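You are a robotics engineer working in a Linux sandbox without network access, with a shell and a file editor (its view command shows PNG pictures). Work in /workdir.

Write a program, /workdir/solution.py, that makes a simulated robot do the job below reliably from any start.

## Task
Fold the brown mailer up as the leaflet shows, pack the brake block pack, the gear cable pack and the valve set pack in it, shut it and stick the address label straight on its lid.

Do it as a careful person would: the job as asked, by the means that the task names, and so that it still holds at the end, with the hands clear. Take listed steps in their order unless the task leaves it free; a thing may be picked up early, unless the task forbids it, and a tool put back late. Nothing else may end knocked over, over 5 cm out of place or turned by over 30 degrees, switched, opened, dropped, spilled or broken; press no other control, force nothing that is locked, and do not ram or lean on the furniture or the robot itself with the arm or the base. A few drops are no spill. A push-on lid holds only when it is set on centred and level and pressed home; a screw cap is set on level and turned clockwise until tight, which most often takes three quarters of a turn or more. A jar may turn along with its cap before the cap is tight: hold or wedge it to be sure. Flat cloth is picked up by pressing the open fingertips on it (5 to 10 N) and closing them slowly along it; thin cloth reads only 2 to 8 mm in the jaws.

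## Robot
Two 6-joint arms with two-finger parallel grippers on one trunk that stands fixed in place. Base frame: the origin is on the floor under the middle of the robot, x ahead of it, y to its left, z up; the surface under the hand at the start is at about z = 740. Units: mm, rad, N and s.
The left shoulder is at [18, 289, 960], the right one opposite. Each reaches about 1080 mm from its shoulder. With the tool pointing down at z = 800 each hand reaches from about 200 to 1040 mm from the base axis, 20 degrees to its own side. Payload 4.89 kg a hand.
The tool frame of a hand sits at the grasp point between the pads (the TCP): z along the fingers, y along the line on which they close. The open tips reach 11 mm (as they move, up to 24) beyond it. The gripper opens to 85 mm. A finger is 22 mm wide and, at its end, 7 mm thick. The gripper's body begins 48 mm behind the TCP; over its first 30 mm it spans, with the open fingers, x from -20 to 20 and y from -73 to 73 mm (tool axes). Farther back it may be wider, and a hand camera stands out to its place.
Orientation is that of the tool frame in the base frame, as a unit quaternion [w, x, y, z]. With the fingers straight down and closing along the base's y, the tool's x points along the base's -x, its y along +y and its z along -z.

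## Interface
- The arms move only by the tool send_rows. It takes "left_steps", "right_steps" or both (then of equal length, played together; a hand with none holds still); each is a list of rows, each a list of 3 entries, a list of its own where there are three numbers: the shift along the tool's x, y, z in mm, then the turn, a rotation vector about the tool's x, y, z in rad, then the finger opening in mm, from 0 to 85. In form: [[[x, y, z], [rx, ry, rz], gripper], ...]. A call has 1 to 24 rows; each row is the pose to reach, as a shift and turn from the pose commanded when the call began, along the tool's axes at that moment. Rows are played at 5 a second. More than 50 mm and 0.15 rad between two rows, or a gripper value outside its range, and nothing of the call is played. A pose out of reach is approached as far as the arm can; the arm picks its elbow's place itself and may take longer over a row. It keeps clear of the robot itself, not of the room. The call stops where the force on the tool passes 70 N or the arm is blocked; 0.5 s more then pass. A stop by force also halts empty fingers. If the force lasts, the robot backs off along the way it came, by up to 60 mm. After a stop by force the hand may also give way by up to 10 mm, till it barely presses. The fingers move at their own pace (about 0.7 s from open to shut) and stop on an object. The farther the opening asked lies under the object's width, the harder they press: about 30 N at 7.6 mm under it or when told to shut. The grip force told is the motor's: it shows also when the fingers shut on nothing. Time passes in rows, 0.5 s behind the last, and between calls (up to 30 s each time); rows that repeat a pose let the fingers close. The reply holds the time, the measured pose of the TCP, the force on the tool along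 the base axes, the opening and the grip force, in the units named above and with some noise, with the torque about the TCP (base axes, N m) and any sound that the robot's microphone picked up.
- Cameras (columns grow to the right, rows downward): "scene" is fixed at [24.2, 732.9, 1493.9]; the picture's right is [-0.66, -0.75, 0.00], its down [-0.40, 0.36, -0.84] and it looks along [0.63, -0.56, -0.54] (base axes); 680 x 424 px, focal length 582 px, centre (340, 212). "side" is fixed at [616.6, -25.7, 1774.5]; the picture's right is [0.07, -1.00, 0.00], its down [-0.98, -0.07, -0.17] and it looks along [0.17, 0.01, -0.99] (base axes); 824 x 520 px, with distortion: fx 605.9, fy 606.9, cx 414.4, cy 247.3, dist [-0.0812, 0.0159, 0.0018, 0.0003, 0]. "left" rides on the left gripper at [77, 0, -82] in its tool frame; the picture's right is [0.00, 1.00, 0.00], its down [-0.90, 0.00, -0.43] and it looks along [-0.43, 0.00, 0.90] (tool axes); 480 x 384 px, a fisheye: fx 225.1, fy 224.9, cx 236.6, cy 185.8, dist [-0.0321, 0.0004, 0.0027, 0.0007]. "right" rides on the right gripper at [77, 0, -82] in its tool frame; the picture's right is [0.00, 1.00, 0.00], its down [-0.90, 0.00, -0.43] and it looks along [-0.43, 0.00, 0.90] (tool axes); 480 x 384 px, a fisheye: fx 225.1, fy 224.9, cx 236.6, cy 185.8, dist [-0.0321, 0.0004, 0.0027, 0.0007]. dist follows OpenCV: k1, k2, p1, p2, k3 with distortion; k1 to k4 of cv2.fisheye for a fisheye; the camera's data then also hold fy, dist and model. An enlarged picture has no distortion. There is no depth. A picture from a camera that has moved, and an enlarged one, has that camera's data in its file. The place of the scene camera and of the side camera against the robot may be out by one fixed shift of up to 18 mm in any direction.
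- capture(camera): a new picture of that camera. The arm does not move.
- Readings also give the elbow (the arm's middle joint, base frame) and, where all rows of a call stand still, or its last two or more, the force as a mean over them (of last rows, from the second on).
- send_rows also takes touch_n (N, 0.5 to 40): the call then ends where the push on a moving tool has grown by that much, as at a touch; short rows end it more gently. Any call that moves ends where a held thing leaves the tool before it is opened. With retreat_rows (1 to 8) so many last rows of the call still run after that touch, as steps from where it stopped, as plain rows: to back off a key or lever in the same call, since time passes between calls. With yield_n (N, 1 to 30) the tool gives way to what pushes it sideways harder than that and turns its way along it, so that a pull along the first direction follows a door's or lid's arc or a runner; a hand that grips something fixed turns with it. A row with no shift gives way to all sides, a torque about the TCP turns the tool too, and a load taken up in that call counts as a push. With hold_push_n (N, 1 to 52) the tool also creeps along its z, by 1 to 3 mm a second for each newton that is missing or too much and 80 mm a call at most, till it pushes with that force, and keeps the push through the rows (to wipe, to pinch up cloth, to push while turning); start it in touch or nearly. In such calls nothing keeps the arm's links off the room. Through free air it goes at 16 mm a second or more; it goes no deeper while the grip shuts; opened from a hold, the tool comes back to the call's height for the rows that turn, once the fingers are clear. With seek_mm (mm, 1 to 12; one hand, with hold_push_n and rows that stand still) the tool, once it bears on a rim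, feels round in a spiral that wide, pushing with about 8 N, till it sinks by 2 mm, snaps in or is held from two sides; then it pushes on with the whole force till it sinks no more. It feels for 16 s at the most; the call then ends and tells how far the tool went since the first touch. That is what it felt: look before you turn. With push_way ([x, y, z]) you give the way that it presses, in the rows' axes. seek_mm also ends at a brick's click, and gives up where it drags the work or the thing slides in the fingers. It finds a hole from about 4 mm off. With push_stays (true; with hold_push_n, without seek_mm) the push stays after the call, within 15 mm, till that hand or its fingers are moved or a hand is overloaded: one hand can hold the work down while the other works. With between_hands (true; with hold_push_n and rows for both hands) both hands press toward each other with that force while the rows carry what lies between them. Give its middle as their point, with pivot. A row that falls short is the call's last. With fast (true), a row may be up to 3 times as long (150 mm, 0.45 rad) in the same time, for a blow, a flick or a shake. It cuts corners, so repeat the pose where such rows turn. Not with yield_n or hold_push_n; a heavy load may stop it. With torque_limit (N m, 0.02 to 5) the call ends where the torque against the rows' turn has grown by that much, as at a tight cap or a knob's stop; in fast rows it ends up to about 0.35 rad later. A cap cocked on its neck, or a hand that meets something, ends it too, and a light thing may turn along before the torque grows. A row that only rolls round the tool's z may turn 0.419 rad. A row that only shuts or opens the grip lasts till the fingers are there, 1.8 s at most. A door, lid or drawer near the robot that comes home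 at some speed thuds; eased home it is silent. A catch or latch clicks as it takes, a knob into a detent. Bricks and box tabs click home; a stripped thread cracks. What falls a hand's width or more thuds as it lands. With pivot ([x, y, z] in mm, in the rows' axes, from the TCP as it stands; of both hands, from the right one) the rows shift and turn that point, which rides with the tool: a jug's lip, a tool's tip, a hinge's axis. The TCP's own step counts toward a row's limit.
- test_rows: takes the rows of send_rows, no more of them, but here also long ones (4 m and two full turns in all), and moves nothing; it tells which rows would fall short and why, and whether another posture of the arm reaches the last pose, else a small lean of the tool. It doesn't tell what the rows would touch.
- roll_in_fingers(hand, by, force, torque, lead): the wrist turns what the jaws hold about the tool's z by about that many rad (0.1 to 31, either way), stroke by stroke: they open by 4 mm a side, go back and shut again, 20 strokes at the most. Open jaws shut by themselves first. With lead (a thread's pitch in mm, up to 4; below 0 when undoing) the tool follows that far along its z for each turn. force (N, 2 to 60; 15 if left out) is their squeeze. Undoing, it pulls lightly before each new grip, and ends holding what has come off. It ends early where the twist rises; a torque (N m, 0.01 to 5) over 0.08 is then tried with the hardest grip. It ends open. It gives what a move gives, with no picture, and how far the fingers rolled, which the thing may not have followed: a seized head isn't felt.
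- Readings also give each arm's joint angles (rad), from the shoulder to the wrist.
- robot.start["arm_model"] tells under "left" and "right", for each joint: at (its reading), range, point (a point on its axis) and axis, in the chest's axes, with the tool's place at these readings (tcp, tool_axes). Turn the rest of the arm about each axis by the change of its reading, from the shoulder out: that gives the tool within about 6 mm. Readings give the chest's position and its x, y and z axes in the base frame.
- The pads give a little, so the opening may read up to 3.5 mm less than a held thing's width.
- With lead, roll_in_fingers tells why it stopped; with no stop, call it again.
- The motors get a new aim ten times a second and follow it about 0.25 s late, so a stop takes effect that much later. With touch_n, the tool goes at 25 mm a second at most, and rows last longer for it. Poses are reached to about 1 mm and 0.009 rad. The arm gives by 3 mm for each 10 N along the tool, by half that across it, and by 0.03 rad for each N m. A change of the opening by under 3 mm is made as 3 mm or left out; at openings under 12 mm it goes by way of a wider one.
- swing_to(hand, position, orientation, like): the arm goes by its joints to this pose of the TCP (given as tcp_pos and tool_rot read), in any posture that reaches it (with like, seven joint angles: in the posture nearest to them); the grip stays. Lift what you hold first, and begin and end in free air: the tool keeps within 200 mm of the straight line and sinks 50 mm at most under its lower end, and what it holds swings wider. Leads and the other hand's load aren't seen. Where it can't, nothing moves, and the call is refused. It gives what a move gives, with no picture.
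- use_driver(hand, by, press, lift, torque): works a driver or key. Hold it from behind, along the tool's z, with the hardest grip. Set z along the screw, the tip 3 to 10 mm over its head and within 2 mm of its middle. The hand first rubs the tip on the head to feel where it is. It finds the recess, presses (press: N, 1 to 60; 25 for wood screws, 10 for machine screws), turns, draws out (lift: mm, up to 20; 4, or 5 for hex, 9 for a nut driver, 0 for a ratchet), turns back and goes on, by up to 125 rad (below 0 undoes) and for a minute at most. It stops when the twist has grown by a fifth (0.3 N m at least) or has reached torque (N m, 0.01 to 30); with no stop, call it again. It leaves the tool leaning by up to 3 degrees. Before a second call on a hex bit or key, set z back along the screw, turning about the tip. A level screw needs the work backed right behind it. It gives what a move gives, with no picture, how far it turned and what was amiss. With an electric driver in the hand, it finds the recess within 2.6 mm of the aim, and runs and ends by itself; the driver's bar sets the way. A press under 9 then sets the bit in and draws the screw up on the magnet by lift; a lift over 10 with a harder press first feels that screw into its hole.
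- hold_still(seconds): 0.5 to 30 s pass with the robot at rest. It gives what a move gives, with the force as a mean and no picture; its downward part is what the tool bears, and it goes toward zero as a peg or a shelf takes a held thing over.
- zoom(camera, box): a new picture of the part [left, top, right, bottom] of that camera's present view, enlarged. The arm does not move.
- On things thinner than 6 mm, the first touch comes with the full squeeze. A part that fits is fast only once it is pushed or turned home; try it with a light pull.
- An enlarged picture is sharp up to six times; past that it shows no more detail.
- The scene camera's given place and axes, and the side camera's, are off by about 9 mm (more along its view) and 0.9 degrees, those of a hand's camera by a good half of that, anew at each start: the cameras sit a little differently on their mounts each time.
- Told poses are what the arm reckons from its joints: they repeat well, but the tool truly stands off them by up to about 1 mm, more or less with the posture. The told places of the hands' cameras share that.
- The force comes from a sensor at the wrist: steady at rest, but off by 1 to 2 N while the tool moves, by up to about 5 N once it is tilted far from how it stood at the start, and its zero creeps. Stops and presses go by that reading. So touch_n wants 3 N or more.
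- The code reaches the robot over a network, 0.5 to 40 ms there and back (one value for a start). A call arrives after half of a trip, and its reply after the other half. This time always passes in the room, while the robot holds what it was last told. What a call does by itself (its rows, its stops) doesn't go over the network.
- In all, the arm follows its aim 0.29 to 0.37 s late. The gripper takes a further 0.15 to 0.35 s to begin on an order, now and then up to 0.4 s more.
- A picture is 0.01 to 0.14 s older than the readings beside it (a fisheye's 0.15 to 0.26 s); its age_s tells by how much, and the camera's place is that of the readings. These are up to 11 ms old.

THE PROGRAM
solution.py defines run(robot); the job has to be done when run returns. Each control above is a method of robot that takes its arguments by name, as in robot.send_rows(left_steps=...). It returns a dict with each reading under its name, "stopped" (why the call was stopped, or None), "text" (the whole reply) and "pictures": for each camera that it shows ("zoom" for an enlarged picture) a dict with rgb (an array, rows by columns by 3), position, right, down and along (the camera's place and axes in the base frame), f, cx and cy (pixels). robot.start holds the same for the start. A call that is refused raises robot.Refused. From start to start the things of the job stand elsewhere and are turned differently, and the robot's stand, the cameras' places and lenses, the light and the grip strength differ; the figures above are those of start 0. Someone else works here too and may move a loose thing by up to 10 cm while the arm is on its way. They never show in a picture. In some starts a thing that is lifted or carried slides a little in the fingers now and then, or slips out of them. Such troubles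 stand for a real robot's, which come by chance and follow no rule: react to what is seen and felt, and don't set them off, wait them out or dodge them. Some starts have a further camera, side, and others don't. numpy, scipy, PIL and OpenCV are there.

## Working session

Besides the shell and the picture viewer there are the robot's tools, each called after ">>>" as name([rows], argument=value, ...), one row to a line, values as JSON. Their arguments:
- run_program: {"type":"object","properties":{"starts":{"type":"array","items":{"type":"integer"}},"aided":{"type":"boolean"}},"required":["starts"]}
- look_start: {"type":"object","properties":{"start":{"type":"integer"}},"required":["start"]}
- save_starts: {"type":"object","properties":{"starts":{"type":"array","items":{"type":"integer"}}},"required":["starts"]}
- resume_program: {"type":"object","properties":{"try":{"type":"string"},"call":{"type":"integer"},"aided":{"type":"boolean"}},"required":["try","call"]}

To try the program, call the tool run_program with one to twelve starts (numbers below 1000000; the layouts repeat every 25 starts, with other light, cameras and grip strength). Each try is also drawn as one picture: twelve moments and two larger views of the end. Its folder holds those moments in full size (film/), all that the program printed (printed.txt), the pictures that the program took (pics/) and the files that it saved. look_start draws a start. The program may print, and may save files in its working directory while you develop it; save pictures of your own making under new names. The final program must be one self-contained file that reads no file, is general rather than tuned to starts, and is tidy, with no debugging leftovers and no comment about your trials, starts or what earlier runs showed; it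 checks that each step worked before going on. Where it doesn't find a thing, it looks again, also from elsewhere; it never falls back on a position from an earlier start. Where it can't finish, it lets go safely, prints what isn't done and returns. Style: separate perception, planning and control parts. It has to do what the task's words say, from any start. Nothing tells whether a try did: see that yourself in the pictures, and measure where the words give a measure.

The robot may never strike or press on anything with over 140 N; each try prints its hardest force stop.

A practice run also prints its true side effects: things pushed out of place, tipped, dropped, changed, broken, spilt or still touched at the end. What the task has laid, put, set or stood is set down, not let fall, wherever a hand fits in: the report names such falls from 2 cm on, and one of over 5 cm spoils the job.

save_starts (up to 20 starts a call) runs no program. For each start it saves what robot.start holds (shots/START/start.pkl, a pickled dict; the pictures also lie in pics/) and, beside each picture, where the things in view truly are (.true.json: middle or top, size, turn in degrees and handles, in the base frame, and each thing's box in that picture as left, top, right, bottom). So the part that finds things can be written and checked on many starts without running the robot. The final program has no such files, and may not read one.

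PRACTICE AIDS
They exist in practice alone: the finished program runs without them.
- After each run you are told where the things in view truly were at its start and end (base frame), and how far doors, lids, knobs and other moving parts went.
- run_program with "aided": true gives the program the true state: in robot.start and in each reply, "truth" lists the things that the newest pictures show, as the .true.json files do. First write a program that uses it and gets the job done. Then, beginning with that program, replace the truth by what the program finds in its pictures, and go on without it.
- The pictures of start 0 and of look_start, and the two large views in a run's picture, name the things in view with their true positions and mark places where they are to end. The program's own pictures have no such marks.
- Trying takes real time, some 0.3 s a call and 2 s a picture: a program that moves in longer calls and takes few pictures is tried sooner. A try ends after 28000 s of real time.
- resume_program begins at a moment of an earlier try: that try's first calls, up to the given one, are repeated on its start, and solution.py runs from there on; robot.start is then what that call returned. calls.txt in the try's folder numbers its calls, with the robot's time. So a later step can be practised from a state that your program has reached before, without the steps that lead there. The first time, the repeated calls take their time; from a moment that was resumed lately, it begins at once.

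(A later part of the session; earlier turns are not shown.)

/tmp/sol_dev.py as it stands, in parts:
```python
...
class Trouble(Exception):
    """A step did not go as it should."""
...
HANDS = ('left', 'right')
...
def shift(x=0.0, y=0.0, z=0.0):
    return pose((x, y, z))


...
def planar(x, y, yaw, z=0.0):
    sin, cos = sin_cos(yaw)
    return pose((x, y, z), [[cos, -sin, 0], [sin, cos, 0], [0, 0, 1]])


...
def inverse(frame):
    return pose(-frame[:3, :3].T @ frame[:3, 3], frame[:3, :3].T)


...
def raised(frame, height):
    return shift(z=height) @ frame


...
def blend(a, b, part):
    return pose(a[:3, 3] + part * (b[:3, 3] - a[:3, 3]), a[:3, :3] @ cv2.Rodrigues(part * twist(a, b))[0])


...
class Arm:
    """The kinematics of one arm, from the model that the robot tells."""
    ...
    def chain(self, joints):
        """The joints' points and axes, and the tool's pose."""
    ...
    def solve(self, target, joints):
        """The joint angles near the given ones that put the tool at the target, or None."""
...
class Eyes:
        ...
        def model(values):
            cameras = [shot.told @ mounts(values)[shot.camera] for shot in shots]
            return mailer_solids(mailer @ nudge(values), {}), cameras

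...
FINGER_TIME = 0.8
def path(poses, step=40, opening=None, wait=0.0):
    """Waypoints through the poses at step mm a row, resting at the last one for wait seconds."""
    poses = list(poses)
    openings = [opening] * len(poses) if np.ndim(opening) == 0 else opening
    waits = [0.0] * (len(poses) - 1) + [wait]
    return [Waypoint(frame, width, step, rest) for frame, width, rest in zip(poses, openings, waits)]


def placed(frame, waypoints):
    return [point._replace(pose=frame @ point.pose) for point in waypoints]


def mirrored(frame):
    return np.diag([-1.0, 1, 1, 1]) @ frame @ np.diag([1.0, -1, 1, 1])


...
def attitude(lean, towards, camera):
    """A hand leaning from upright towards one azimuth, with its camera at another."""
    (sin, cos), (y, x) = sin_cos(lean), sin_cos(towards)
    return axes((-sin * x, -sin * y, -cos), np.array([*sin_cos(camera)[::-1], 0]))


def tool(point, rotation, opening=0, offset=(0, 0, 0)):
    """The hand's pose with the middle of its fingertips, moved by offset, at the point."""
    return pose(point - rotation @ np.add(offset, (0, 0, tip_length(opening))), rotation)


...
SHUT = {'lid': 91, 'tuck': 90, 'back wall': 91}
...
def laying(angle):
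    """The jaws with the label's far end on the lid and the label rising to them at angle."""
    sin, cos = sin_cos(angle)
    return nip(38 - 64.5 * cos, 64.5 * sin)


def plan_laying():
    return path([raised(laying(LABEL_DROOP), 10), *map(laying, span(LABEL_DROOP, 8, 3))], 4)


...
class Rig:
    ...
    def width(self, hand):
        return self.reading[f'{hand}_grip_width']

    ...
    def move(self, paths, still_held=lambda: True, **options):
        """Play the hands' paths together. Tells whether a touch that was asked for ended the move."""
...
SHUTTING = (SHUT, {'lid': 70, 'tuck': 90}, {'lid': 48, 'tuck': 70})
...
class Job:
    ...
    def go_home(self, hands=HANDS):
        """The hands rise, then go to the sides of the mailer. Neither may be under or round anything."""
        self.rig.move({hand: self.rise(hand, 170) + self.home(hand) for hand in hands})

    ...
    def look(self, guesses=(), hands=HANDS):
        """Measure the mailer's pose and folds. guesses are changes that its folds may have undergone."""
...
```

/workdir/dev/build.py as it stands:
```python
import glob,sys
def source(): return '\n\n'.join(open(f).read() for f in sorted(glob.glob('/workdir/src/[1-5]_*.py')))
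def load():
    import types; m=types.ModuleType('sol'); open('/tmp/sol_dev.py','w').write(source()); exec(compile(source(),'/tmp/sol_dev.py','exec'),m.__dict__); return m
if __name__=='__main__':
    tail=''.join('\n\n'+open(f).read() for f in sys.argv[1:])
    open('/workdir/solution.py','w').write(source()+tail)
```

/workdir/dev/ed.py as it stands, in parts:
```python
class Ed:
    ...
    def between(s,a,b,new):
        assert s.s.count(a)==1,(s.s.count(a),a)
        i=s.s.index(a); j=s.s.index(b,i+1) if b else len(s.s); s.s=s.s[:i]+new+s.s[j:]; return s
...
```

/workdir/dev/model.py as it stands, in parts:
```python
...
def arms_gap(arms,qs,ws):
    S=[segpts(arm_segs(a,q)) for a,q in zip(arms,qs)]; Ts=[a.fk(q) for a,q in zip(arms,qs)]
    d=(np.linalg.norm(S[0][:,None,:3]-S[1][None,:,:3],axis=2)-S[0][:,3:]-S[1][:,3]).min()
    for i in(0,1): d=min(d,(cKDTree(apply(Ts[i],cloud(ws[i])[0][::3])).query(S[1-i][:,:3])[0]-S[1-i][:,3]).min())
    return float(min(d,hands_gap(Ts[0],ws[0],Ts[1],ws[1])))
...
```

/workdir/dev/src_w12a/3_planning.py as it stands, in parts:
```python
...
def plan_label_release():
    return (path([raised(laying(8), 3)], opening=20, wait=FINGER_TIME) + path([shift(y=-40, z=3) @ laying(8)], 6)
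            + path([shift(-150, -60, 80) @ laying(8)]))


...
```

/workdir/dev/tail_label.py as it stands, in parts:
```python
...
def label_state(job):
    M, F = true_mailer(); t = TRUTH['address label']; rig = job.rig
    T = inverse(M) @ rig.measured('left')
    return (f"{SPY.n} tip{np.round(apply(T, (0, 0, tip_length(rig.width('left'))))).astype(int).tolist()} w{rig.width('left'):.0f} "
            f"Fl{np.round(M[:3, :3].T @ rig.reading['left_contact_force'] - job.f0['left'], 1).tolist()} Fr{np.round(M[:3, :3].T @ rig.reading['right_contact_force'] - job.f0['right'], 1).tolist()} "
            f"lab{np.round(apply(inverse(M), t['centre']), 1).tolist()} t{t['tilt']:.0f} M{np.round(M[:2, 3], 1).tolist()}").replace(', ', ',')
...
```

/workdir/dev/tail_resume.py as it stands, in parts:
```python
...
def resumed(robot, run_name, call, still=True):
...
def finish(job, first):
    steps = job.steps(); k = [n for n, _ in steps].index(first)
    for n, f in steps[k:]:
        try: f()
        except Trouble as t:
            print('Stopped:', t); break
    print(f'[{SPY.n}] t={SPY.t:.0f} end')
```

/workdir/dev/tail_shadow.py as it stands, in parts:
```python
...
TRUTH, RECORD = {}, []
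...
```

```bash
cd /workdir && export OMP_NUM_THREADS=1; cat > /tmp/c.py <<'E'
import sys,pickle; sys.path.insert(0,'/workdir/dev')
import build,numpy as np,model; S=build.load()
st=pickle.load(open('shots/9/start.pkl','rb')); A={h:S.Arm(st,h) for h in S.HANDS}; arms=[model.Arm(st,h) for h in S.HANDS]
q0={h:np.array(st[h+'_joint angles'])[S.Arm.MOVING] for h in S.HANDS}
def go(h,Ts):
    q=q0[h]; T=A[h].chain(q)[2]
    for G in Ts:
        for p in np.linspace(0,1,12)[1:]:
            q=A[h].solve(S.blend(T,G,p),q)
            if q is None: return None
        T=G
    return q
for att,y in (((15,0,-90),25),((15,0,-90),8),((15,0,90),8),((15,0,90),0),((15,0,0),8),((15,0,0),-5),((20,30,0),-5),((15,0,-45),8),((15,0,45),0)):
    o=[]
    for x,Y in((640,-80),(640,100),(760,-80),(760,100)):
        M=S.planar(x,Y,-90,740); P=M@S.LABEL_SPOT
        ql=go('left',[M@S.mirrored(S.HOME),P@S.laying(8)]); qr=go('right',[M@S.HOME,M@S.LID_VIEW,P@S.tool((0,y,-3),S.attitude(*att))])
        o.append(None if qr is None else (round(min(model.arms_gap(arms,[ql,qr],[w,0]) for w in(0,14))),round(float(np.degrees(qr[-1])))))
    print(att,y,o)
E
python3 /tmp/c.py
```

```text
(15, 0, -90) 25 [(6, 11), (6, 26), (6, 10), (6, 23)]
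(15, 0, -90) 8 [(1, 12), (1, 27), (1, 10), (1, 23)]
(15, 0, 90) 8 [(16, -168), (16, -153), (16, -170), (16, -157)]
(15, 0, 90) 0 [(8, -168), (8, -153), (8, -170), (8, -157)]
(15, 0, 0) 8 [(2, -78), (2, -63), (2, -80), (2, -67)]
(15, 0, 0) -5 [(1, -78), (0, -63), (0, -80), (0, -67)]
(20, 30, 0) -5 [(6, -80), (6, -65), (6, -81), (6, -68)]
(15, 0, -45) 8 [(10, -32), (10, -17), (10, -34), (10, -21)]
(15, 0, 45) 0 [(5, -124), (5, -109), (5, -126), (5, -113)]
```

```bash
cd /workdir && export OMP_NUM_THREADS=1; sed -i 's/^for att,y in .*/for att,y in (((15,45,-45),8),((15,45,-45),0),((15,60,-30),5),((15,30,-60),8),((20,45,-45),0),((20,45,-45),-5)):/' /tmp/c.py; python3 /tmp/c.py
```

```text
(15, 45, -45) 8 [(18, -34), (18, -20), (18, -36), (18, -23)]
(15, 45, -45) 0 [(10, -34), (10, -20), (10, -35), (10, -23)]
(15, 60, -30) 5 [(15, -48), (15, -34), (15, -50), (15, -38)]
(15, 30, -60) 8 [(18, -19), (18, -5), (18, -21), (18, -8)]
(20, 45, -45) 0 [(11, -36), (11, -22), (11, -38), (11, -25)]
(20, 45, -45) -5 [(6, -36), (6, -22), (6, -37), (6, -25)]
```

```bash
cd /workdir && export OMP_NUM_THREADS=1; python3 - <<'E'
import pickle
for run,a,b in (('093_start109',421,434),('093_start108',352,357)):
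  for r in pickle.load(open(f'runs/{run}/log.pkl','rb')):
    if a<=r['n']<=b: print(r['n'],round(r['t'],1),{k:v for k,v in r['truth']['address label'].items() if k not in('name',)},r['truth']['brown mailer']['centre'])
E
ls runs/093_start109/pics | wc -l; ls shots/9; python3 -c "
import json;d=json.load(open('/workdir/shots/9/pics/000_scene.true.json'));print([t for t in (d['things'] if isinstance(d,dict) else d) if 'label' in t['name']])"
```

```text
421 914.8 {'centre': [784.0, 275.0, 806.0], 'size': [50.0, 76.0, 0.0], 'yaw': -90.0, 'tilt': 0, 'foot_top_z': [800.0, 812.0], 'n': 421} [656.0, 0.0, 741.0]
422 919.0 {'centre': [787.0, 276.0, 880.0], 'size': [50.0, 76.0, 0.0], 'yaw': -90.0, 'tilt': 32, 'foot_top_z': [860.0, 899.0], 'n': 422} [656.0, 0.0, 741.0]
423 921.9 {'centre': [661.0, -18.0, 871.0], 'size': [50.0, 76.0, 0.0], 'yaw': -90.0, 'tilt': 32, 'foot_top_z': [851.0, 890.0], 'n': 423} [656.0, 0.0, 741.0]
426 926.0 {'centre': [661.0, -18.0, 834.0], 'size': [50.0, 76.0, 0.0], 'yaw': -91.0, 'tilt': 32, 'foot_top_z': [815.0, 854.0], 'n': 426} [656.0, 0.0, 741.0]
429 930.6 {'centre': [656.0, -18.0, 808.0], 'size': [50.0, 76.0, 0.0], 'yaw': -89.0, 'tilt': 2, 'foot_top_z': [801.0, 815.0], 'n': 429} [656.0, 0.0, 741.0]
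430 934.9 {'centre': [656.0, -17.0, 807.0], 'size': [50.0, 76.0, 0.0], 'yaw': -89.0, 'tilt': 4, 'foot_top_z': [800.0, 814.0], 'n': 430} [656.0, 0.0, 741.0]
431 938.9 {'centre': [642.0, -16.0, 807.0], 'size': [50.0, 76.0, 0.0], 'yaw': -87.0, 'tilt': 88, 'foot_top_z': [784.0, 831.0], 'n': 431} [655.0, 0.0, 741.0]
432 944.4 {'centre': [638.0, -17.0, 816.0], 'size': [50.0, 76.0, 0.0], 'yaw': -88.0, 'tilt': 92, 'foot_top_z': [778.0, 855.0], 'n': 432} [682.0, 10.0, 741.0]
433 949.3 {'centre': [611.0, -17.0, 818.0], 'size': [50.0, 76.0, 0.0], 'yaw': -96.0, 'tilt': 92, 'foot_top_z': [779.0, 857.0], 'n': 433} [661.0, 5.0, 741.0]
434 953.6 {'centre': [612.0, -18.0, 818.0], 'size': [50.0, 76.0, 0.0], 'yaw': -96.0, 'tilt': 91, 'foot_top_z': [779.0, 857.0], 'n': 434} [661.0, 5.0, 741.0]
354 814.5 {'centre': [653.0, -9.0, 808.0], 'size': [50.0, 76.0, 0.0], 'yaw': -90.0, 'tilt': 0, 'foot_top_z': [801.0, 814.0], 'n': 354} [653.0, 9.0, 741.0]
355 818.8 {'centre': [653.0, -9.0, 807.0], 'size': [50.0, 76.0, 0.0], 'yaw': -90.0, 'tilt': 3, 'foot_top_z': [801.0, 814.0], 'n': 355} [653.0, 9.0, 741.0]
356 822.9 {'centre': [651.0, -9.0, 801.0], 'size': [50.0, 76.0, 0.0], 'yaw': -90.0, 'tilt': 3, 'foot_top_z': [799.0, 802.0], 'n': 356} [652.0, 9.0, 741.0]
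357 828.4 {'centre': [651.0, -9.0, 800.0], 'size': [50.0, 76.0, 0.0], 'yaw': -90.0, 'tilt': 3, 'foot_top_z': [798.0, 802.0], 'n': 357} [653.0, 9.0, 741.0]
214
pics
start.pkl
[{'name': 'address label', 'centre': [783.0, 275.0, 800.0], 'size': [50.0, 76.0, 0.0], 'yaw': -90.0, 'tilt': 0, 'foot_top_z': [800.0, 801.0], 'box': [250, 349, 321, 394]}, {'name': 'label stand', 'centre': [815.0, 275.0, 770.0], 'size': [80.0, 100.0, 60.0], 'yaw': -90.0, 'tilt': 0, 'foot_top_z': [740.0, 800.0], 'box': [217, 353, 305, 424]}]
```

```bash
cd /workdir && export OMP_NUM_THREADS=1; python3 - <<'E'
import sys; sys.path.insert(0,'dev')
from ed import Ed
with Ed(3) as e:
    e.between('def plan_label_release():','# ---- Room on the table','''def plan_label_release():
    """The label's glue holds the lower finger a little, so the open jaws draw away slowly at first."""
    lifted = raised(laying(8), 3)
    return (path([shift(y=-21) @ lifted], 3) + path([shift(y=-42) @ lifted], 7)
            + path([shift(-150, -60, 80) @ lifted]))


def thumb(y, z):
    return tool((0, y, z), attitude(15, 30, -60))


def plan_dabs(spots):
    """Press the label down, spot by spot; the fingers stay on the last one."""
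    return [point for y in spots for point in path([thumb(y, 10)], 8) + path([thumb(y, -3)], 5, wait=0.6)]


''')
E
cat dev/ed.py; sed -n '/^def plan_laying/,/^# ---- Room/p' src/3_planning.py
```

```text
class Ed:
    def __init__(s,n):
        import glob; s.p=glob.glob(f'/workdir/src/{n}_*.py')[0]; s.s=open(s.p).read()
    def r(s,a,b):
        assert s.s.count(a)==1,(s.s.count(a),a); s.s=s.s.replace(a,b); return s
    def between(s,a,b,new):
        assert s.s.count(a)==1,(s.s.count(a),a)
        i=s.s.index(a); j=s.s.index(b,i+1) if b else len(s.s); s.s=s.s[:i]+new+s.s[j:]; return s
    def __enter__(s): return s
    def __exit__(s,t,*a):
        if t is None: open(s.p,'w').write(s.s)
def plan_laying():
    return path([raised(laying(LABEL_DROOP), 10), *map(laying, span(LABEL_DROOP, 8, 3))], 4)


def plan_label_release():
    """The label's glue holds the lower finger a little, so the open jaws draw away slowly at first."""
    lifted = raised(laying(8), 3)
    return (path([shift(y=-21) @ lifted], 3) + path([shift(y=-42) @ lifted], 7)
            + path([shift(-150, -60, 80) @ lifted]))


def thumb(y, z):
    return tool((0, y, z), attitude(15, 30, -60))


def plan_dabs(spots):
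    """Press the label down, spot by spot; the fingers stay on the last one."""
    return [point for y in spots for point in path([thumb(y, 10)], 8) + path([thumb(y, -3)], 5, wait=0.6)]


# ---- Room on the table
```

```bash
cd /workdir && export OMP_NUM_THREADS=1; python3 - <<'E'
import sys; sys.path.insert(0,'dev')
from ed import Ed
with Ed(3) as e:
    e.between('def plan_label_release():','# ---- Room on the table','''def plan_label_opening():
    return path([raised(laying(8), 3)], opening=14, wait=FINGER_TIME)


def plan_label_release():
    """The label's glue clings to the lower finger, so the open jaws draw away slowly at first."""
    start = raised(laying(8), 3)
    return (path([shift(y=-21) @ start], 3) + path([shift(y=-42) @ start], 7)
            + path([shift(-150, -60, 80) @ start]))


def thumb(y, z):
    return tool((0, y, z), attitude(15, 30, -60))


def plan_dabs(*spots):
    """Press the label down, spot by spot."""
    return [point for y in spots
            for point in path([thumb(y, 12)], 15) + path([thumb(y, -3)], 5, wait=0.6) + path([thumb(y, 12)], 8)]


def plan_far_half():
    """Stick the label's far half to the lid, and go on holding it there."""
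    return path([shift(x=40) @ thumb(28, 60)]) + plan_dabs(28, 17, 6)[:-1]


def plan_near_half():
    return plan_dabs(6)[-1:] + plan_dabs(-6, -18, -30)


''')
with Ed(5) as e:
    e.between("        self.rig.move({'left': placed(spot @ inverse(askew), plan_laying())})","        self.go_home()\n        self.look(SHUTTING)",'''        jaws = spot @ inverse(askew)
        self.rig.move({'left': placed(jaws, plan_laying())})
        self.rig.move({'right': placed(spot, plan_far_half())})
        self.rig.move({'left': placed(jaws, plan_label_opening())})
        if self.rig.width('left') < 10:
            raise Trouble('the jaws do not let the label go')
        self.rig.move({'left': placed(jaws, plan_label_release())})
        self.rig.move({'right': placed(spot, plan_near_half())})
''')
E
python3 dev/build.py; python3 dev/dry.py 9 12 2>&1 | tail -30
cat > /tmp/t.py <<'E'
def run(robot):
    job = resumed(robot, '093_start109', 414)
    job.folds.update(SHUT); job.f0 = {h: 0 for h in HANDS}
    send = job.rig.send
    def traced(*a):
        try: return send(*a)
        finally: print(label_state(job), TRUTH['address label']['foot_top_z'])
    job.rig.send = traced
    finish(job, 'stick the label on')
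E
python3 dev/build.py dev/tail_shadow.py dev/tail_resume.py dev/tail_label.py /tmp/t.py
```

```text
9  calls 204 time 657 pics 82 shove rows 0 y 0.0 8
    {'close/attempt:arms': 9}
12  calls 225 time 697 pics 92 shove rows 79 y 20.0 11
    {'close/attempt:arms': 9}
```

>>> resume_program(try="093_start109", call=414, aided=true)

```text
start 109: the program ran to its end; ended at 957 s after 25 calls; force stops 0; side effects: none; picture: runs/097_start109/film.png
truly, at the start (base frame, mm): brown mailer middle [823.0, -62.0, 741.0], turned 43.0 degrees; brake block pack middle [675.0, -411.0, 749.0], turned 109.0 degrees; brown mailer inside top [820.0, -59.0, 743.0], turned 43.0 degrees; gear cable pack middle [856.0, -453.0, 748.0], turned 120.0 degrees; valve set pack middle [779.0, -285.0, 748.0], turned 165.0 degrees; address label middle [783.0, 275.0, 800.0], turned -90.0 degrees; brown mailer tuck flap middle [657.0, 117.0, 741.0], turned to -0.0 degrees (shut 90.0, open 0.0); brown mailer lid middle [711.0, 59.0, 741.0], turned to -0.0 degrees (shut 90.0, open 0.0); brown mailer left lid wing middle [634.0, -11.0, 741.0], turned to 0.0 degrees (shut 90.0, open 0.0); brown mailer right lid wing middle [786.0, 130.0, 741.0], turned to 0.0 degrees (shut 90.0, open 0.0); label stand middle [815.0, 275.0, 770.0], turned -90.0 degrees; brown mailer back wall middle [766.0, -1.0, 741.0], turned to -0.0 degrees (shut 90.0, open 0.0); brown mailer left back ear middle [684.0, -79.0, 741.0], turned to 0.0 degrees (shut 90.0, open 0.0); brown mailer right back ear middle [851.0, 75.0, 741.0], turned to 0.0 degrees (shut 90.0, open 0.0); brown mailer left inner wall middle [685.0, -190.0, 741.0], turned to 0.0 degrees (shut 90.0, open 0.0); brown mailer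 left outer wall middle [733.0, -146.0, 741.0], turned to -0.0 degrees (shut 90.0, open 0.0)
truly, at the end (base frame, mm): brown mailer middle [657.0, 0.0, 741.0], turned -90.0 degrees; brake block pack middle [662.0, 47.0, 752.0], turned -179.0 degrees; brown mailer inside top [661.0, 0.0, 743.0], turned -90.0 degrees; gear cable pack middle [663.0, -44.0, 751.0], turned -179.0 degrees; valve set pack middle [663.0, 4.0, 751.0], turned -180.0 degrees; address label middle [655.0, -17.0, 800.0], turned -89.0 degrees; brown mailer right wall top middle [657.0, -90.0, 800.0], turned to 94.0 degrees (shut 90.0, open 0.0); brown mailer left wall top middle [656.0, 90.0, 800.0], turned to 92.6 degrees (shut 90.0, open 0.0); brown mailer right outer wall middle [657.0, -94.0, 771.0], turned to 89.6 degrees (shut 90.0, open 0.0); brown mailer left outer wall middle [656.0, 93.0, 771.0], turned to 89.5 degrees (shut 90.0, open 0.0); brown mailer right front ear middle [626.0, -90.0, 770.0], turned to 89.5 degrees (shut 90.0, open 0.0); brown mailer left front ear middle [625.0, 90.0, 770.0], turned to 89.5 degrees (shut 90.0, open 0.0); brown mailer right lid wing middle [658.0, -82.0, 777.0], turned to 89.0 degrees (shut 90.0, open 0.0); brown mailer left lid wing middle [657.0, 82.0, 777.0], turned to 90.5 degrees (shut 90.0, open 0.0); brown mailer right inner wall middle [657.0, -86.0, 771.0], turned to 85.3 degrees (shut 90.0, open 0.0); brown mailer left inner wall middle [656.0, 86.0, 771.0], turned to 86.7 degrees (shut 90.0, open 0.0)
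truly, parts that move: brown mailer tuck flap turns from 90 (shut) to 0 (open) degrees: -0 at the start, -0.2 to 115.6 on the way, 88.1 at the end; brown mailer lid turns from 90 (shut) to 0 (open) degrees: -0 at the start, -2.5 to 91.5 on the way, 91.5 at the end; brown mailer left lid wing turns from 90 (shut) to 0 (open) degrees: 0 at the start, 0 to 159.2 on the way, 90.5 at the end; brown mailer right lid wing turns from 90 (shut) to 0 (open) degrees: 0 at the start, 0 to 155.7 on the way, 89 at the end; brown mailer back wall turns from 90 (shut) to 0 (open) degrees: -0 at the start, -0 to 147.2 on the way, 91 at the end; brown mailer left back ear turns from 90 (shut) to 0 (open) degrees: 0 at the start, -21.3 to 149.4 on the way, 89.5 at the end; brown mailer right back ear turns from 90 (shut) to 0 (open) degrees: 0 at the start, -21.3 to 149.2 on the way, 89.5 at the end; brown mailer left inner wall turns from 90 (shut) to 0 (open) degrees: 0 at the start, 0 to 100.4 on the way, 86.7 at the end
[415] stick label; 416 tip[-274,105,151] w0 Fl[0.5,-2.1,0.0] Fr[-0.2,0.5,0.2] lab[-275.0,127.0,60.0] t0 M[656.0,0.0] [800.0, 801.0]
419 tip[-275,100,68] w1 Fl[3.4,-6.3,6.2] Fr[0.1,0.6,0.5] lab[-275.0,128.0,66.0] t0 M[656.0,0.0] [800.0, 812.0]
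420 tip[-275,109,154] w0 Fl[2.6,-3.2,-1.9] Fr[-0.2,0.4,0.6] lab[-275.0,133.0,139.0] t32 M[656.0,0.0] [859.0, 898.0]
421 tip[19,-18,144] w0 Fl[1.9,-3.3,-2.3] Fr[-0.2,0.4,0.6] lab[19.0,6.0,129.0] t32 M[656.0,0.0] [849.0, 889.0]
424 tip[18,-18,108] w0 Fl[2.5,-3.1,-1.2] Fr[0.4,0.4,-0.1] lab[18.0,7.0,93.0] t32 M[656.0,0.0] [814.0, 853.0]
427 tip[17,-28,68] w0 Fl[2.6,-3.2,-1.6] Fr[0.3,0.4,0.4] lab[17.0,0.0,67.0] t2 M[656.0,0.0] [801.0, 813.0]
428 tip[17,-28,68] w0 Fl[2.9,-2.3,-3.4] Fr[1.2,-1.6,9.6] lab[17.0,0.0,66.0] t0 M[656.0,0.0] [800.0, 813.0]
429 tip[17,-28,68] w0 Fl[2.8,-1.6,-4.5] Fr[0.6,-3.6,11.5] lab[17.0,0.0,66.0] t0 M[656.0,0.0] [800.0, 813.0]
430 tip[17,-28,72] w14 Fl[1.9,-3.0,-1.5] Fr[0.3,-2.6,10.4] lab[17.0,0.0,65.0] t0 M[656.0,0.0] [800.0, 809.0]
431 tip[-131,-93,150] w14 Fl[2.9,-3.6,-2.4] Fr[2.3,-1.2,9.9] lab[17.0,-1.0,60.0] t1 M[656.0,0.0] [799.0, 802.0]
432 tip[-131,-94,150] w14 Fl[2.7,-3.4,-2.1] Fr[0.8,-1.2,7.7] lab[17.0,-2.0,60.0] t3 M[657.0,0.0] [798.0, 802.0]
433 tip[-131,-94,150] w14 Fl[3.2,-3.5,-2.3] Fr[0.3,0.8,-0.2] lab[17.0,-2.0,60.0] t3 M[657.0,0.0] [798.0, 802.0]
434 tip[-235,-36,190] w0 Fl[1.5,-0.5,-0.1] Fr[0.1,0.9,0.6] lab[17.0,-2.0,60.0] t3 M[657.0,0.0] [798.0, 802.0]
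[439] t=957 end
```

```bash
cd /workdir && sed -n '80,484p' src/3_planning.py
```

```text
# ---- The long walls. The mailer's front overhangs the table, so a finger gets under it.

OVERFOLD = 160
BACK_WALL_HOLD = Hold(fingertip((10, 88, CARD), DOWN, attitude(20, 180, 180)))
FLAT_HOLD = Hold(fingertip((-15, 24, CARD), DOWN, attitude(40, 165, 180)), force=23)
BASE_HOLD = Hold(fingertip((10, -7, CARD), DOWN, attitude(40, 180, -90)), force=21)
SIDE_HOLD = Hold(tool((-172, 9, CARD), attitude(21, 180, 180), 56, (11, 0, 0)), opening=56)


def ramp(angle, hinge, length, lean, depth=10, press=0.0):
    """The fingertip under a panel that points to the front from its hinge, raised by angle."""
    rotation = attitude(lean, -90, -90)
    sin, cos = sin_cos(angle)
    normal, outward = np.array([0, sin, cos]), np.array([0, -cos, sin])
    if angle < 90 - lean:
        return tool(hinge + length * outward - CARD / 2 * normal, rotation, offset=(-11, 0, -depth))
    return fingertip(hinge + (length - depth) * outward + (press - CARD / 2) * normal, normal, rotation)


def behind(angle, radius, x, rotation, bend=0.0, press=0.0):
    """The fingertip behind the back wall, or behind the lid, which leads the wall by bend."""
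    wall = min(radius, 58.8)
    sin, cos = sin_cos(angle)
    point = np.array([x, 54 + wall * cos, CARD / 2 + wall * sin])
    if radius > wall:
        sin, cos = sin_cos(angle + bend)
        point += (radius - wall) * np.array([0, cos, sin])
    normal = np.array([0, -sin, cos])
    return fingertip(point + (press - CARD / 2) * normal, normal, rotation)


def plan_back_crease():
    """Rock the base up about the back crease, so that the lid later stands off the table."""
    def under(angle):
        return ramp(angle, (38, 54, CARD / 2), 167, min(45, 82 - angle), depth=14)

    start, end = shift(y=-22) @ under(-3), shift(y=-30) @ under(14)
    return (path([raised(start, 130), raised(start, 60)], opening=0) + path([start], 15)
            + path(map(under, span(-3, 62, 4)), 15, wait=SETTING_TIME)
            + path([*map(under, span(62, 14, 6)), end], 20) + path([shift(y=-20, z=100) @ end]))


def plan_front_wall():
    """Fold the wall over. Its ears may wedge it there, so the fingertip then sweeps it up from inside."""
    def under(angle, press=0.0):
        return ramp(angle, (38, -54, CARD / 2), 58.8, np.interp(angle, [45, 120], [45, 15]), press=press)

    def inside(y, z):
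        return tool((55, y, z), attitude(12, 90, -90))

    # The stretch in which the ears meet the flat sides is taken slowly.
    angles = [*span(-8, 128, 5), *span(130, 144, 1.5), *span(147, OVERFOLD, 4)]
    start = shift(y=-22) @ under(-8)
    return (path([raised(start, 130), raised(start, 60)], opening=0) + path([start, under(-8)], 15)
            + path([*map(under, angles), under(OVERFOLD, 8)], 8, wait=1.5 * SETTING_TIME)
            + path([*map(under, span(155, 75, 10)), shift(y=-15, z=50) @ under(75), inside(22, 90)])
            + path([inside(22, 12), inside(-22, 14)], 15) + path([inside(-10, 110)]))


def at_wing(angle, bend, towards=0):
    """The fingertip against the far edge of the right wing, with the back wall at angle."""
    rotation = attitude(20, towards, 0)
    if angle + bend >= 90:
        return behind(angle, 133, 97, rotation, bend)
    (wall_sin, wall_cos), (sin, cos) = sin_cos(angle), sin_cos(angle + bend)
    point = (97, 54 + 58.8 * wall_cos + 92 * cos + CARD / 2 * sin, CARD / 2 + 58.8 * wall_sin + 92 * sin - 18)
    return fingertip(point, np.array([0, -1.0, 0]), rotation)


def reach_wing(angle):
    """The hand comes down behind the wing, leaning towards the robot for the sake of its reach."""
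    start = shift(y=15) @ at_wing(angle, 0, towards=-25)
    return path([shift(110, -30, 100) @ start, raised(start, 60), start], opening=0)


def plan_back_lift(rest):
    """Pull the lid up from its rest angle, so that the back wall stays half raised."""
    low = rest - 7
    return (reach_wing(low)
            + path([at_wing(a, min(10, a - low)) for a in span(low, 82, 4)[1:]], 14, wait=SETTING_TIME)
            + path([at_wing(a, 0) for a in span(85, 33, 6)], 20) + reach_wing(33)[::-1])


def on_back_wall(angle, radius, press=0.0):
    return behind(angle, radius, 37, attitude(35, 55, 0), press=press)


def plan_back_wall(rest):
    """Pull the lid over to the front, slide down to the back wall and press that over."""
    def slide(part):
        rotation = attitude(20 + 15 * part, 55 * part, 0)
        return behind(124 + 16 * part, 133 - 85 * part, 97 - 60 * min(1, 1.5 * part), rotation, 10 * (1 - part))

    low = rest - 8
    press = along_keys(((140, 48, 0), (157, 47, 7)), 10)
    return (reach_wing(low) + path([at_wing(a, min(10, a - low)) for a in span(low, 124, 4)[1:]], 14)
            + path(map(slide, np.linspace(0, 1, 14)), 10)
            + path([on_back_wall(*key) for key in press], wait=1.5 * SETTING_TIME) + plan_back_release())


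def plan_back_release():
    """Let the wall rise, and leave sideways behind the ear."""
    def aside(x, y, towards):
        return tool((x, y, 30), attitude(35, towards, 0))

    ease = [on_back_wall(155 - 65 * part, 42 - 14 * part) for part in np.linspace(0, 1, 8)]
    return (path([*ease, aside(82, 89, 48), aside(117, 94, 42), aside(147, 94, 35)], 12)
            + path([raised(aside(207, 73, 30), 45), HOME], 25))


def plan_back_freeing(wall):
    """Push the lid up by its end, should the ears have wedged the back wall folded over at this angle."""
    def under(slope):
        sin, cos = sin_cos(wall)
        return ramp(slope, (25, 54 + 58.8 * cos, CARD / 2 + 58.8 * sin), 157.5, min(45, 85 - slope), depth=14)

    low = max(180 - wall, 35) - 12
    start = shift(y=-30) @ under(low)
    return (path([shift(x=200, z=60) @ start, shift(x=120) @ start, start], opening=0)
            + path(map(under, span(low, 75, 4)), 15, wait=SETTING_TIME) + path([shift(200, -50) @ under(75)]))


# ---- The ears and the side walls

INSIDE_HOLD = Hold(fingertip((-38, -7, CARD), DOWN, attitude(11, 205, -122)))
FIRM_INSIDE_HOLD = INSIDE_HOLD._replace(force=28)
INNER_FINGER = 1
SPREAD = 44
OFF_LID = 8
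# The hand's lean, its way and the camera's place, each as a table over the ear's angle.
EAR_ATTITUDES = {
    'back': (([20, 80], [48, 44]), ([-35, 20, 80, 150], [30, 2, -18, -55]), ([0, 80], [-125, -105])),
    'front': (([60, 150], [24, 36]), ([-55, -20, 110, 160], [-35, 0, -5, 8]), ([0, 110], [-100, -95])),
}


def side_attitude(lean):
    """A hand that closes across a side wall: it leans outwards, and to the front to keep off the lid."""
    return turn((1, 0, 0), OFF_LID)[:3, :3] @ attitude(lean, 0, -90)


def plan_ear(end, wall, rest):
    """Push the front or back ear round into the box, from its rest angle on a wall that stands at this angle."""
    def push(angle):
        rotation = attitude(*(np.interp(angle, *table) for table in EAR_ATTITUDES[end]))
        folds = {f'{end} wall': np.interp(angle, [0, 90], [wall, 90]), f'right {end} ear': angle}
        return against(folds, f'right {end} ear', (125, 76 * outward), rotation)

    outward, low = 1 if end == 'back' else -1, min(rest, -20) - 4
    start = shift(50, 18 * outward) @ push(low)
    return (path([shift(40, -20 * (outward + 1), 90) @ start, raised(start, 30)], opening=0)
            + path([start, shift(8, 16 * outward) @ push(low)], 15)
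            + path(map(push, span(low, OVERFOLD, 8)), 14, wait=SETTING_TIME)
            + path([*map(push, span(OVERFOLD, 76, 12)), shift(x=60, z=70) @ push(76)], 25))


def plan_uprighting():
    """Folding the ears pulls the long walls outwards, which lifts the ears in the way of the side's top.

    They are nudged back to just short of upright, as the inner wall has to pass between them.
    """
    def back(angle):
        return against({'back wall': angle}, 'back wall', (84, 88), attitude(55, 20, -140))

    def front(angle):
        return against({'front wall': angle}, 'front wall', (70, -100), attitude(30, -50, -100))

    return (path([shift(70, 10, 70) @ back(74), shift(x=40) @ back(74), back(74)], opening=0)
            + path([back(88)], 5, wait=0.4) + path([back(78), shift(x=60) @ back(78)], 20)
            + path([shift(x=90, z=30) @ front(72), front(72)])
            + path([front(85)], 5, wait=0.4) + path([front(70), shift(x=50, z=30) @ front(70)], 20))


def plan_side_crease():
    """Lift the side by its overhanging front edge, so that its far end stays off the table."""
    def under(angle):
        rotation = attitude(58, np.interp(angle, [15, 65], [-90, -60]), -90)
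        return against({'right outer wall': angle}, 'right outer wall', (142, -55.5), rotation, offset=(-11, 0, -12))

    start, end = shift(y=-25) @ under(-8), shift(y=-35) @ under(16)
    return (path([shift(x=40, z=130) @ start, raised(start, 40)], opening=0) + path([start], 20)
            + path(map(under, span(-8, 66, 4)), 12, wait=SETTING_TIME)
            + path([*map(under, span(66, 16, 6)), end], 20) + path([shift(40, -20, 110) @ end]))


def plan_side_wall(rest):
    """Raise the side from its rest angle, press its narrow top over the ears and roll the inner wall in."""
    def heave(angle):
        opening = np.interp(angle, [55, 85], [0, SPREAD])
        spot = (np.interp(angle, [15, 50], [208, 193]), 0)
        rotation = side_attitude(np.interp(angle, [35, 90], [45, 25]))
        return against({'right outer wall': angle}, 'right inner wall', spot, rotation, opening, INNER_FINGER), opening

    def roll(angle):
        rotation = side_attitude(np.interp(angle, [0, 60, 90], [25, 15, 11]))
        folds = {'right outer wall': 90, 'right wall top': angle}
        spot = (np.interp(angle, [5, 45], [193, 180]), 0)
        return against(folds, 'right inner wall', spot, rotation, SPREAD, INNER_FINGER)

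    low = rest - 7
    poses, openings = zip(*map(heave, span(low, 90, 4)))
    start = shift(x=28) @ poses[0]
    return (path([shift(x=20, z=110) @ start, raised(start, 40)], opening=0) + path([start], 15)
            + path(poses, 12, openings) + path(map(roll, span(0, 90, 5)), 8) + plan_inner_wall())


def plan_side_retake(rest):
    """Raise a side that has sprung back curled: the open jaws reach round it, and shut on its top."""
    def outer_finger(opening, lean):
        return tool((96, 0, 48), side_attitude(lean), opening, (0, -INNER_FINGER * opening / 2, 0))

    outer = PANELS['right outer wall']
    poses = [turn(outer.axis, angle - 90, outer.hinge) @ outer_finger(66, 20) for angle in span(rest - 8, 90, 4)]
    keys = along_keys(((66, 20), (30, 20), (29, 10)), 10)
    start = poses[0] @ shift(z=-45)
    return (path([raised(start, 90), start], opening=66) + path(poses, 10)
            + path([outer_finger(*key) for key in keys], 5, [opening for opening, _ in keys]) + plan_inner_wall())


def inner_finger(*keys):
    """Poses with the inner finger's pad at each (x, z), and the hand at each lean."""
    return [tool((x, 0, z), side_attitude(lean), SPREAD, (0, INNER_FINGER * SPREAD / 2, 0)) for x, z, lean in keys]


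def plan_inner_wall():
    """Set the top's crease, and push the inner wall down into the box."""
    return (path(inner_finger((68, 50, 10), (67, 38, 8)), 2, SPREAD, wait=SETTING_TIME)
            + path(inner_finger((66, 30, 4), (66, 11, -5)), 4))


def plan_tabs(reach):
    """Push the inner wall out, lifting its tabs off the base, then drag it down so that they enter their slots."""
    keys = ((72, 13), (reach - 3, 21), (reach - 1, 23), (reach, 18), (reach, 9))
    return (path(inner_finger(*((x, z, -5) for x, z in keys)), 2, wait=0.4)
            + path(inner_finger((72, 12, -5))))


def plan_side_press():
    """Come out of the box and press on the wall's top, so that the tabs go fully home."""
    def on_top(z):
        return tool((90, 0, z), side_attitude(0))

    return (path(inner_finger((72, 75, 0))) + path([on_top(90)], opening=0, wait=FINGER_TIME) + path([on_top(68)], 10)
            + path([on_top(51)], 3, wait=0.8) + path([on_top(110)]))


# ---- The packs

GRIP_DEPTH = 8.5
CARRY_HEIGHT = 30
Slot = namedtuple('Slot', 'x tilt')
# The outer packs go in tilted, so that the hand leans clear of the side walls. The fingers
# find no room beside the middle one, which is let go just above its neighbours.
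SLOTS = dict(zip(PACKS, (Slot(-49, -12), Slot(44, 12), Slot(-5, 0))))
SLOT_Y = 6


def pack_grip(pack):
    """The hand's pose in the frame of the pack that it holds."""
    return tool((0, 0, pack.height - GRIP_DEPTH), attitude(OFF_LID + 2, 0, 0), pack.width)


def pack_in_box(pack):
    """The pose at which a pack is let go in the mailer."""
    x, tilt = SLOTS[pack]
    sin = sin_cos(tilt)[0]
    height = CARD + 1 + abs(sin) * pack.width / 2 if tilt else CARD + 21 - (pack.height - GRIP_DEPTH)
    return shift(x, SLOT_Y, height) @ turn((0, 1, 0), -tilt) @ planar(0, 0, -90)


def above_slot(pack):
    return shift(x=-np.sign(SLOTS[pack].tilt) * 12, z=55) @ pack_in_box(pack)


def grips(pack, frame):
    """The pack's pose as seen from either end, the one with the hand's camera towards the robot first."""
    return sorted((frame, frame @ planar(0, 0, 180)), key=lambda end: end[0, 0] + 0.3 * end[1, 0])


def shoving_poses(pack, frame):
    """Ways to set the shut fingertips on the middle of a pack."""
    top = apply(frame, (0, 0, pack.height))
    return [fingertip(top, DOWN, attitude(lean, towards, camera))
            for lean, towards, camera in ((10, 180, 180), (25, 180, 180), (25, -135, -135), (35, 180, -120),
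                                          (35, -90, -90), (35, -135, -60))]


def plan_carry(pack, start):
    """The pack's way, in the mailer's frame: low over the table, round the lid and up over the side wall."""
    lifted = raised(start, CARRY_HEIGHT)
    aside = shift(x=max(0, 260 - start[0, 3])) @ lifted
    return [lifted, aside, pose((260, 0, CARRY_HEIGHT), start[:3, :3]), planar(175, 0, -90, CARRY_HEIGHT),
            planar(165, 0, -90, 78), raised(above_slot(pack), 15)]


def hand_gap(frame, opening, points):
    """How near a hand at this pose comes to the points."""
    balls = hand_balls(opening)
    gaps = np.linalg.norm(apply(frame, balls[:, :3])[:, None] - points, axis=2) - balls[:, 3:]
    return gaps.min(initial=np.inf)


# ---- The lid

OPEN_BOX = {'front wall': 90, 'back wall': 90,
            **{f'{side} {name}': 90 for side in HANDS
               for name in ('front ear', 'back ear', 'outer wall', 'wall top', 'inner wall')}}
SHUT = {'lid': 91, 'tuck': 90, 'back wall': 91}
WALL_PINCH = tool((90, -13, 40), attitude(30, -90, -90))
FRONT_PINCH = tool((35, -54, 40), attitude(0, 0, 0))
RIM_HOLD = Hold(tool((-95, -5, 62), attitude(23, 180, 180), 60, (-3, 0, 0)), opening=60, force=22)


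def lid_frames(lid, tuck=0.0):
    return panel_frames({**OPEN_BOX, 'lid': lid, 'tuck': tuck})


def lid_pinch(lid):
    """The left jaws across the top of the lid, reaching over the tuck."""
    return lid_frames(lid)['lid'] @ tool((10, 209, CARD / 2), attitude(90, 102, 180))


def plan_lid_pinch(lid):
    """Ends with the left jaws shut on the lid."""
    pinch = lid_pinch(lid)
    return (path([shift(x=-200, z=80) @ pinch, raised(pinch, 80)], opening=60) + path([pinch], 20)
            + path([pinch], opening=0, wait=FINGER_TIME))


def plan_lid_uprighting(lid):
    """The left hand takes the reclining lid where it can reach it, and bends it upright."""
    top = apply(lid_frames(lid)['tuck'], (0, 270.3, 0))
    pinch = shift(y=max(0, top[1] - 54 - 29)) @ lid_pinch(0)
    return (path([shift(x=-200, z=90) @ pinch, raised(pinch, 90)], opening=85) + path([pinch], 20)
            + path([lid_pinch(0)], 5, 4) + path([lid_pinch(0)], opening=0, wait=FINGER_TIME)
            + path(map(lid_pinch, span(0, 25, 4)), wait=SETTING_TIME) + path(map(lid_pinch, span(25, 0, 4))))


def plan_lid_release():
    pinch = lid_pinch(0)
    return path([pinch], opening=50, wait=FINGER_TIME) + path([raised(pinch, 80), shift(x=-200, z=80) @ pinch])


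def plan_wing():
    def push(angle):
        lean, towards = np.interp(angle, [90, 160], [40, 56]), np.interp(angle, [-5, 90, 160], [20, -30, -72])
        rotation = attitude(lean, towards, np.interp(angle, [0, 160], [-70, -10]))
        return against({**OPEN_BOX, 'right wing': angle}, 'right wing', (119, 170), rotation)

    start = shift(y=12) @ push(-10)
    return (path([shift(x=70) @ start, start], opening=0)
            + path(map(push, span(-10, 160, 8)), 12, wait=SETTING_TIME)
            + path([*map(push, span(160, 75, 12)), shift(x=70) @ push(75)], 25))


def tuck_pinch(lid, tuck):
    return lid_frames(lid, tuck)['tuck'] @ tool((0, 242, CARD / 2), attitude(90, 90, 0))


def plan_tuck(lid):
    """Twist the tuck over, and pull the lid forward by it so that it stays leaning over the box."""
    pinch, end = tuck_pinch(lid, 0), tuck_pinch(20, 46)
    twist_over = along_keys(((lid, 0), (-6, 91)), 16)
    pull = along_keys(((-6, 91), (25, 52), (46, 39)), 7)
    ease = along_keys(((46, 39), (20, 46)), 8)
    back_off = end @ shift(z=-50)
    return (path([shift(x=200, z=42) @ pinch, raised(pinch, 42)], opening=40) + path([pinch], 15)
            + path([pinch], opening=0, wait=FINGER_TIME)
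            + path([tuck_pinch(*key) for key in twist_over], wait=SETTING_TIME)
            + path([tuck_pinch(*key) for key in pull], wait=SETTING_TIME)
            + path([tuck_pinch(*key) for key in ease]) + path([end], opening=40, wait=FINGER_TIME)
            + path([back_off, shift(x=150, z=30) @ back_off]))


def astride_corner(lid, tuck, lean, slack=0.0):
    """The pose and opening with one fingertip on the tuck and the other on the lid."""
    frames, rotation = lid_frames(lid, tuck), attitude(lean, -90, 0)
    across = rotation[:, 1] * np.sign(rotation[1, 1])
    on_tuck, crease = apply(frames['tuck'], (0, 248.5, 0)), apply(frames['lid'], (0, 217.5, 0))
    normal = frames['lid'][:3, 2]
    opening = float(np.clip((crease - on_tuck) @ normal / (across @ normal) + slack, 0, 85))
    return tool(on_tuck + across * opening / 2, rotation, opening), opening


def on_lid(lid, opening, press=0.0):
    """The pose and opening with the rear fingertip on the lid."""
    rotation = attitude(25, -90, 0)
    across = rotation[:, 1] * np.sign(rotation[1, 1])
    point = apply(lid_frames(lid)['lid'], (0, 177.5, press))
    return tool(point - across * opening / 2, rotation, opening), opening


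def plan_shutting(lid, tuck):
    """Curl the tuck under between the fingers, lead it in behind the front wall and press the lid down."""
    keys = ((lid, tuck, 0, 12), (max(lid, 40), max(tuck, 55), 0, 10), (48, 80, 5, 6), (50, 121, 18, 0),
            (62, 121, 25, 0), (70, 116, 25, 0))
    poses, openings = zip(*[astride_corner(*key) for key in along_keys(keys, 7)])
    presses, press_openings = zip(on_lid(71, 56), on_lid(76, 66), on_lid(90, 66), on_lid(90, 66, 5))
    return (path([shift(x=170, z=60) @ poses[0], raised(poses[0], 50)], opening=openings[0])
            + path(poses[:1], 15) + path(poses, 8, openings) + path(presses, 3, press_openings, wait=SETTING_TIME)
            + path([raised(presses[-1], 25)], 8) + path([raised(presses[-1], 90)]))
```

```bash
cd /workdir && sed -n '/^OVERHANG = 21/,$p' src/3_planning.py | sed -n '24,200p'; cat dev/lint.py | head -30
```

```text
        """The mailer's pose at a place along the edge, with its front overhanging unless it is inset."""
        return self.edge @ shift(along, 54 - OVERHANG + inset)

    def depth(self, points):
        """How far points lie behind the table's edge."""
        return apply(inverse(self.edge), points)[..., 1]

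    def along(self, thing):
        return apply(inverse(self.edge), thing[:3, 3])[0]

    def gaps(self, mailers, points):
        """How near the flat mailer comes to each point, over all these poses."""
        local = np.einsum('mji,mpj->mpi', mailers[:, :3, :3], points - mailers[:, None, :3, 3])
        cells = np.clip(np.rint(local[..., :2] / self.CELL).astype(int) + self.HALF, 0, 2 * self.HALF)
        return self.field[cells[..., 0], cells[..., 1]].min(axis=0)

    @staticmethod
    def leg(start, end, parts):
        """Poses on the way from start to end, turning about the mailer's point of balance."""
        a, b = start @ BALANCE, end @ BALANCE
        yaw, by = yaw_of(a), yaw_of(inverse(a) @ b)
        return np.array([planar(*(a + part * (b - a))[:2, 3], yaw + part * by, TABLE) @ inverse(BALANCE)
                         for part in parts])

    @staticmethod
    def length(start, end):
        distance, angle = apart(start @ BALANCE, end @ BALANCE)
        return distance + 2.6 * angle

    def routes(self, mailer, station):
        """Ways to the station, as lists of poses: straight, or by a place where the mailer turns."""
        yield [mailer, station]
        start, end = mailer @ BALANCE, station @ BALANCE
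        by = yaw_of(inverse(start) @ end)
        for x, y, part in product((-40, 0, 40, 80), (-80, -40, 0, 40, 80), (0, 0.5, 1)):
            via = planar(end[0, 3] + x, (start[1, 3] + end[1, 3]) / 2 + y, yaw_of(start) + part * by, TABLE)
            yield [mailer, via @ inverse(BALANCE), station]

    def sweep(self, route):
        return np.vstack([self.leg(a, b, span(0, 1, 14 / (1 + self.length(a, b)))) for a, b in zip(route, route[1:])])

    def in_the_way(self, route, sweep, thing, margin):
        """Whether the mailer on its route, or a hand at the station, comes too near a thing's points."""
        at_start = self.gaps(sweep[:1], thing).min()
        return (self.gaps(sweep, thing).min() < min(margin, at_start - 4)
                or LOW_SWEEP.distance(apply(inverse(route[-1]), thing)).min() < margin)

    def folding_stations(self):
        return [self.station(along) for along in range(-60, 150, 15)]

    def plan(self, mailer, packs, label, stations):
        """The best route to one of the stations, and the packs that have to make way for it."""
        stand = solid_points([(label @ STAND_FOOT[0], STAND_FOOT[1])])[::3]
        tall = solid_points([(label, LABEL)])
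        things = {pack: solid_points([(frame, pack.slab)])[::4] for pack, frame in packs.items()}
        farthest = max(self.depth(apply(mailer, self.corners)).max(), 320) + 10
        best = (np.inf, None, None)
        for station in stations:
            if HIGH_SWEEP.distance(apply(inverse(station), tall)).min() < 15:
                continue
            for route in self.routes(mailer, station):
                cost = sum(self.length(a, b) + 80 for a, b in zip(route, route[1:])) + abs(self.along(station)) / 2
                if cost >= best[0]:
                    continue
                sweep = self.sweep(route)
                reach = max(self.depth(apply(frame, self.corners)).max() for frame in sweep[::2])
                if reach > farthest or self.in_the_way(route, sweep, stand, 20):
                    continue
                blocking = [pack for pack, points in things.items() if self.in_the_way(route, sweep, points, 15)]
                best = min(best, (cost + 500 * len(blocking), route, blocking), key=lambda option: option[0])
        if best[1] is None:
            raise Trouble('there is no room to bring the mailer to the edge of the table')
        return best[1:]

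    def parking(self, pack, packs, mailer, suits):
        """The nearest pose that suits, to which a pack can be shoved without meeting anything, or None."""
        start = packs[pack]
        others = [(frame, other.slab) for other, frame in packs.items() if other is not pack]
        outermost = max(self.along(frame) for frame in packs.values()) + 50
        offsets = sorted(product(range(-192, 193, 12), repeat=2), key=lambda offset: np.hypot(*offset))
        for room, (x, y) in product((30, 12), offsets[1:]):
            spot = shift(x, y) @ start
            if self.along(spot) > outermost or self.depth(spot[:3, 3]) < 65 or spot[0, 3] > max(start[0, 3], 920):
                continue
            way = [solid_points([(blend(start, spot, part), pack.slab)])[::4] for part in np.linspace(0, 1, 7)]
            gaps = [min(slab.distance(apply(inverse(frame), points)).min() for frame, slab in others + mailer)
                    for points in way]
            if min(gaps) >= min(10, gaps[0] - 1) and gaps[-1] > room and suits(spot):
                return spot
        return None

    def packing_stations(self, packs, label):
        """Poses for the erected box, those wholly on the table and well between packs and label first."""
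        by_packs = min(self.along(frame) for frame in packs.values()) - 250
        by_label = self.along(label) + 220
        places = sorted(range(-60, 61, 10), key=lambda along: max(0, along - by_packs)
                        + 3 * max(0, by_label - along) + 0.2 * abs(along))
        return [self.station(along, OVERHANG + inset) for inset in (10, 0, -10) for along in places[:5]]

    def stroke(self, mailer, goal, folds):
        """For each hand, the fingertip's points for one drag of the mailer towards the goal.

        The fingertips slip on the card, so they go farther than the mailer is to go.
        """
        frames = panel_frames({**folds, 'base': 0})
        flat = [panel.slab for name, panel in PANELS.items() if frames[name][2, 2] > 0.99]

        def inside(points, margin):
            return np.min([slab.distance(points) for slab in flat], axis=0) < -margin

        spots = np.array([(x, y, CARD) for x in range(-200, 201, 10) for y in range(-100, 251, 10)], float)
        tall = solid_points(mailer_solids(np.eye(4), {**folds, 'base': 0}))
        room = np.linalg.norm(spots[:, None, :2] - tall[tall[:, 2] > 25, :2], axis=2).min(axis=1, initial=np.inf)
        spots = spots[inside(spots, 20) & (room > 65)]
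        for longest in (130, 70, 35):
            part = min(1.0, longest / max(self.length(mailer, goal), 1))
            poses = self.leg(mailer, goal, np.linspace(0, part * OVERDRAG, 14))
            slip = inverse(self.leg(mailer, goal, [part])[0]) @ poses[-1]
            tracks = np.stack([apply(frame, spots[inside(apply(slip, spots), 5)]) for frame in poses], axis=1)
            tracks = tracks[(self.depth(tracks).min(axis=1) > 15) & (tracks[..., 0].max(axis=1) < 900)]
            offsets = tracks[:, None] - tracks[None]
            spread = np.minimum(offsets[..., 1].min(axis=2), 260) - 0.1 * np.abs(offsets[..., 0]).max(axis=2)
            if spread.max(initial=0) > 180:
                return dict(zip(HANDS, tracks[list(np.unravel_index(spread.argmax(), spread.shape))]))
        raise Trouble('the hands find no places to drag the mailer by')
import sys,re,ast; sys.path.insert(0,'/workdir/dev')
import glob
src='\n\n\n'.join(open(f).read().rstrip('\n') for f in sorted(glob.glob('/workdir/src/*.py')))+'\n'
t=ast.parse(src); names=set()
for n in ast.walk(t):
    if isinstance(n,(ast.FunctionDef,ast.ClassDef)): names.add(n.name)
    if isinstance(n,ast.Assign) and n.col_offset in(0,4):
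        for x in ast.walk(n.targets[0]):
            if isinstance(x,ast.Name) and x.id.isupper(): names.add(x.id)
    if isinstance(n,(ast.Import,ast.ImportFrom)): names|={a.name for a in n.names}
print('unused',[n for n in names if len(re.findall(r'\b'+n+r'\b',src))<2 and not n.startswith('__') and '.' not in n])
for f in ast.walk(t):
    if isinstance(f,ast.FunctionDef):
        st={x.id for x in ast.walk(f) if isinstance(x,ast.Name) and isinstance(x.ctx,ast.Store)}|{a.arg for a in f.args.args}
        ld={x.id for x in ast.walk(f) if isinstance(x,ast.Name) and isinstance(x.ctx,ast.Load)}
        if st-ld-{'_','self'}: print('locals',f.name,st-ld-{'_','self'})
print('long',[(i+1,len(l)) for i,l in enumerate(src.split('\n')) if len(l)>120], 'lines',src.count('\n'))
print('no doc',[f.name for f in ast.walk(t) if isinstance(f,(ast.FunctionDef,ast.ClassDef)) and not ast.get_docstring(f) and f.end_lineno-f.lineno>9])
```

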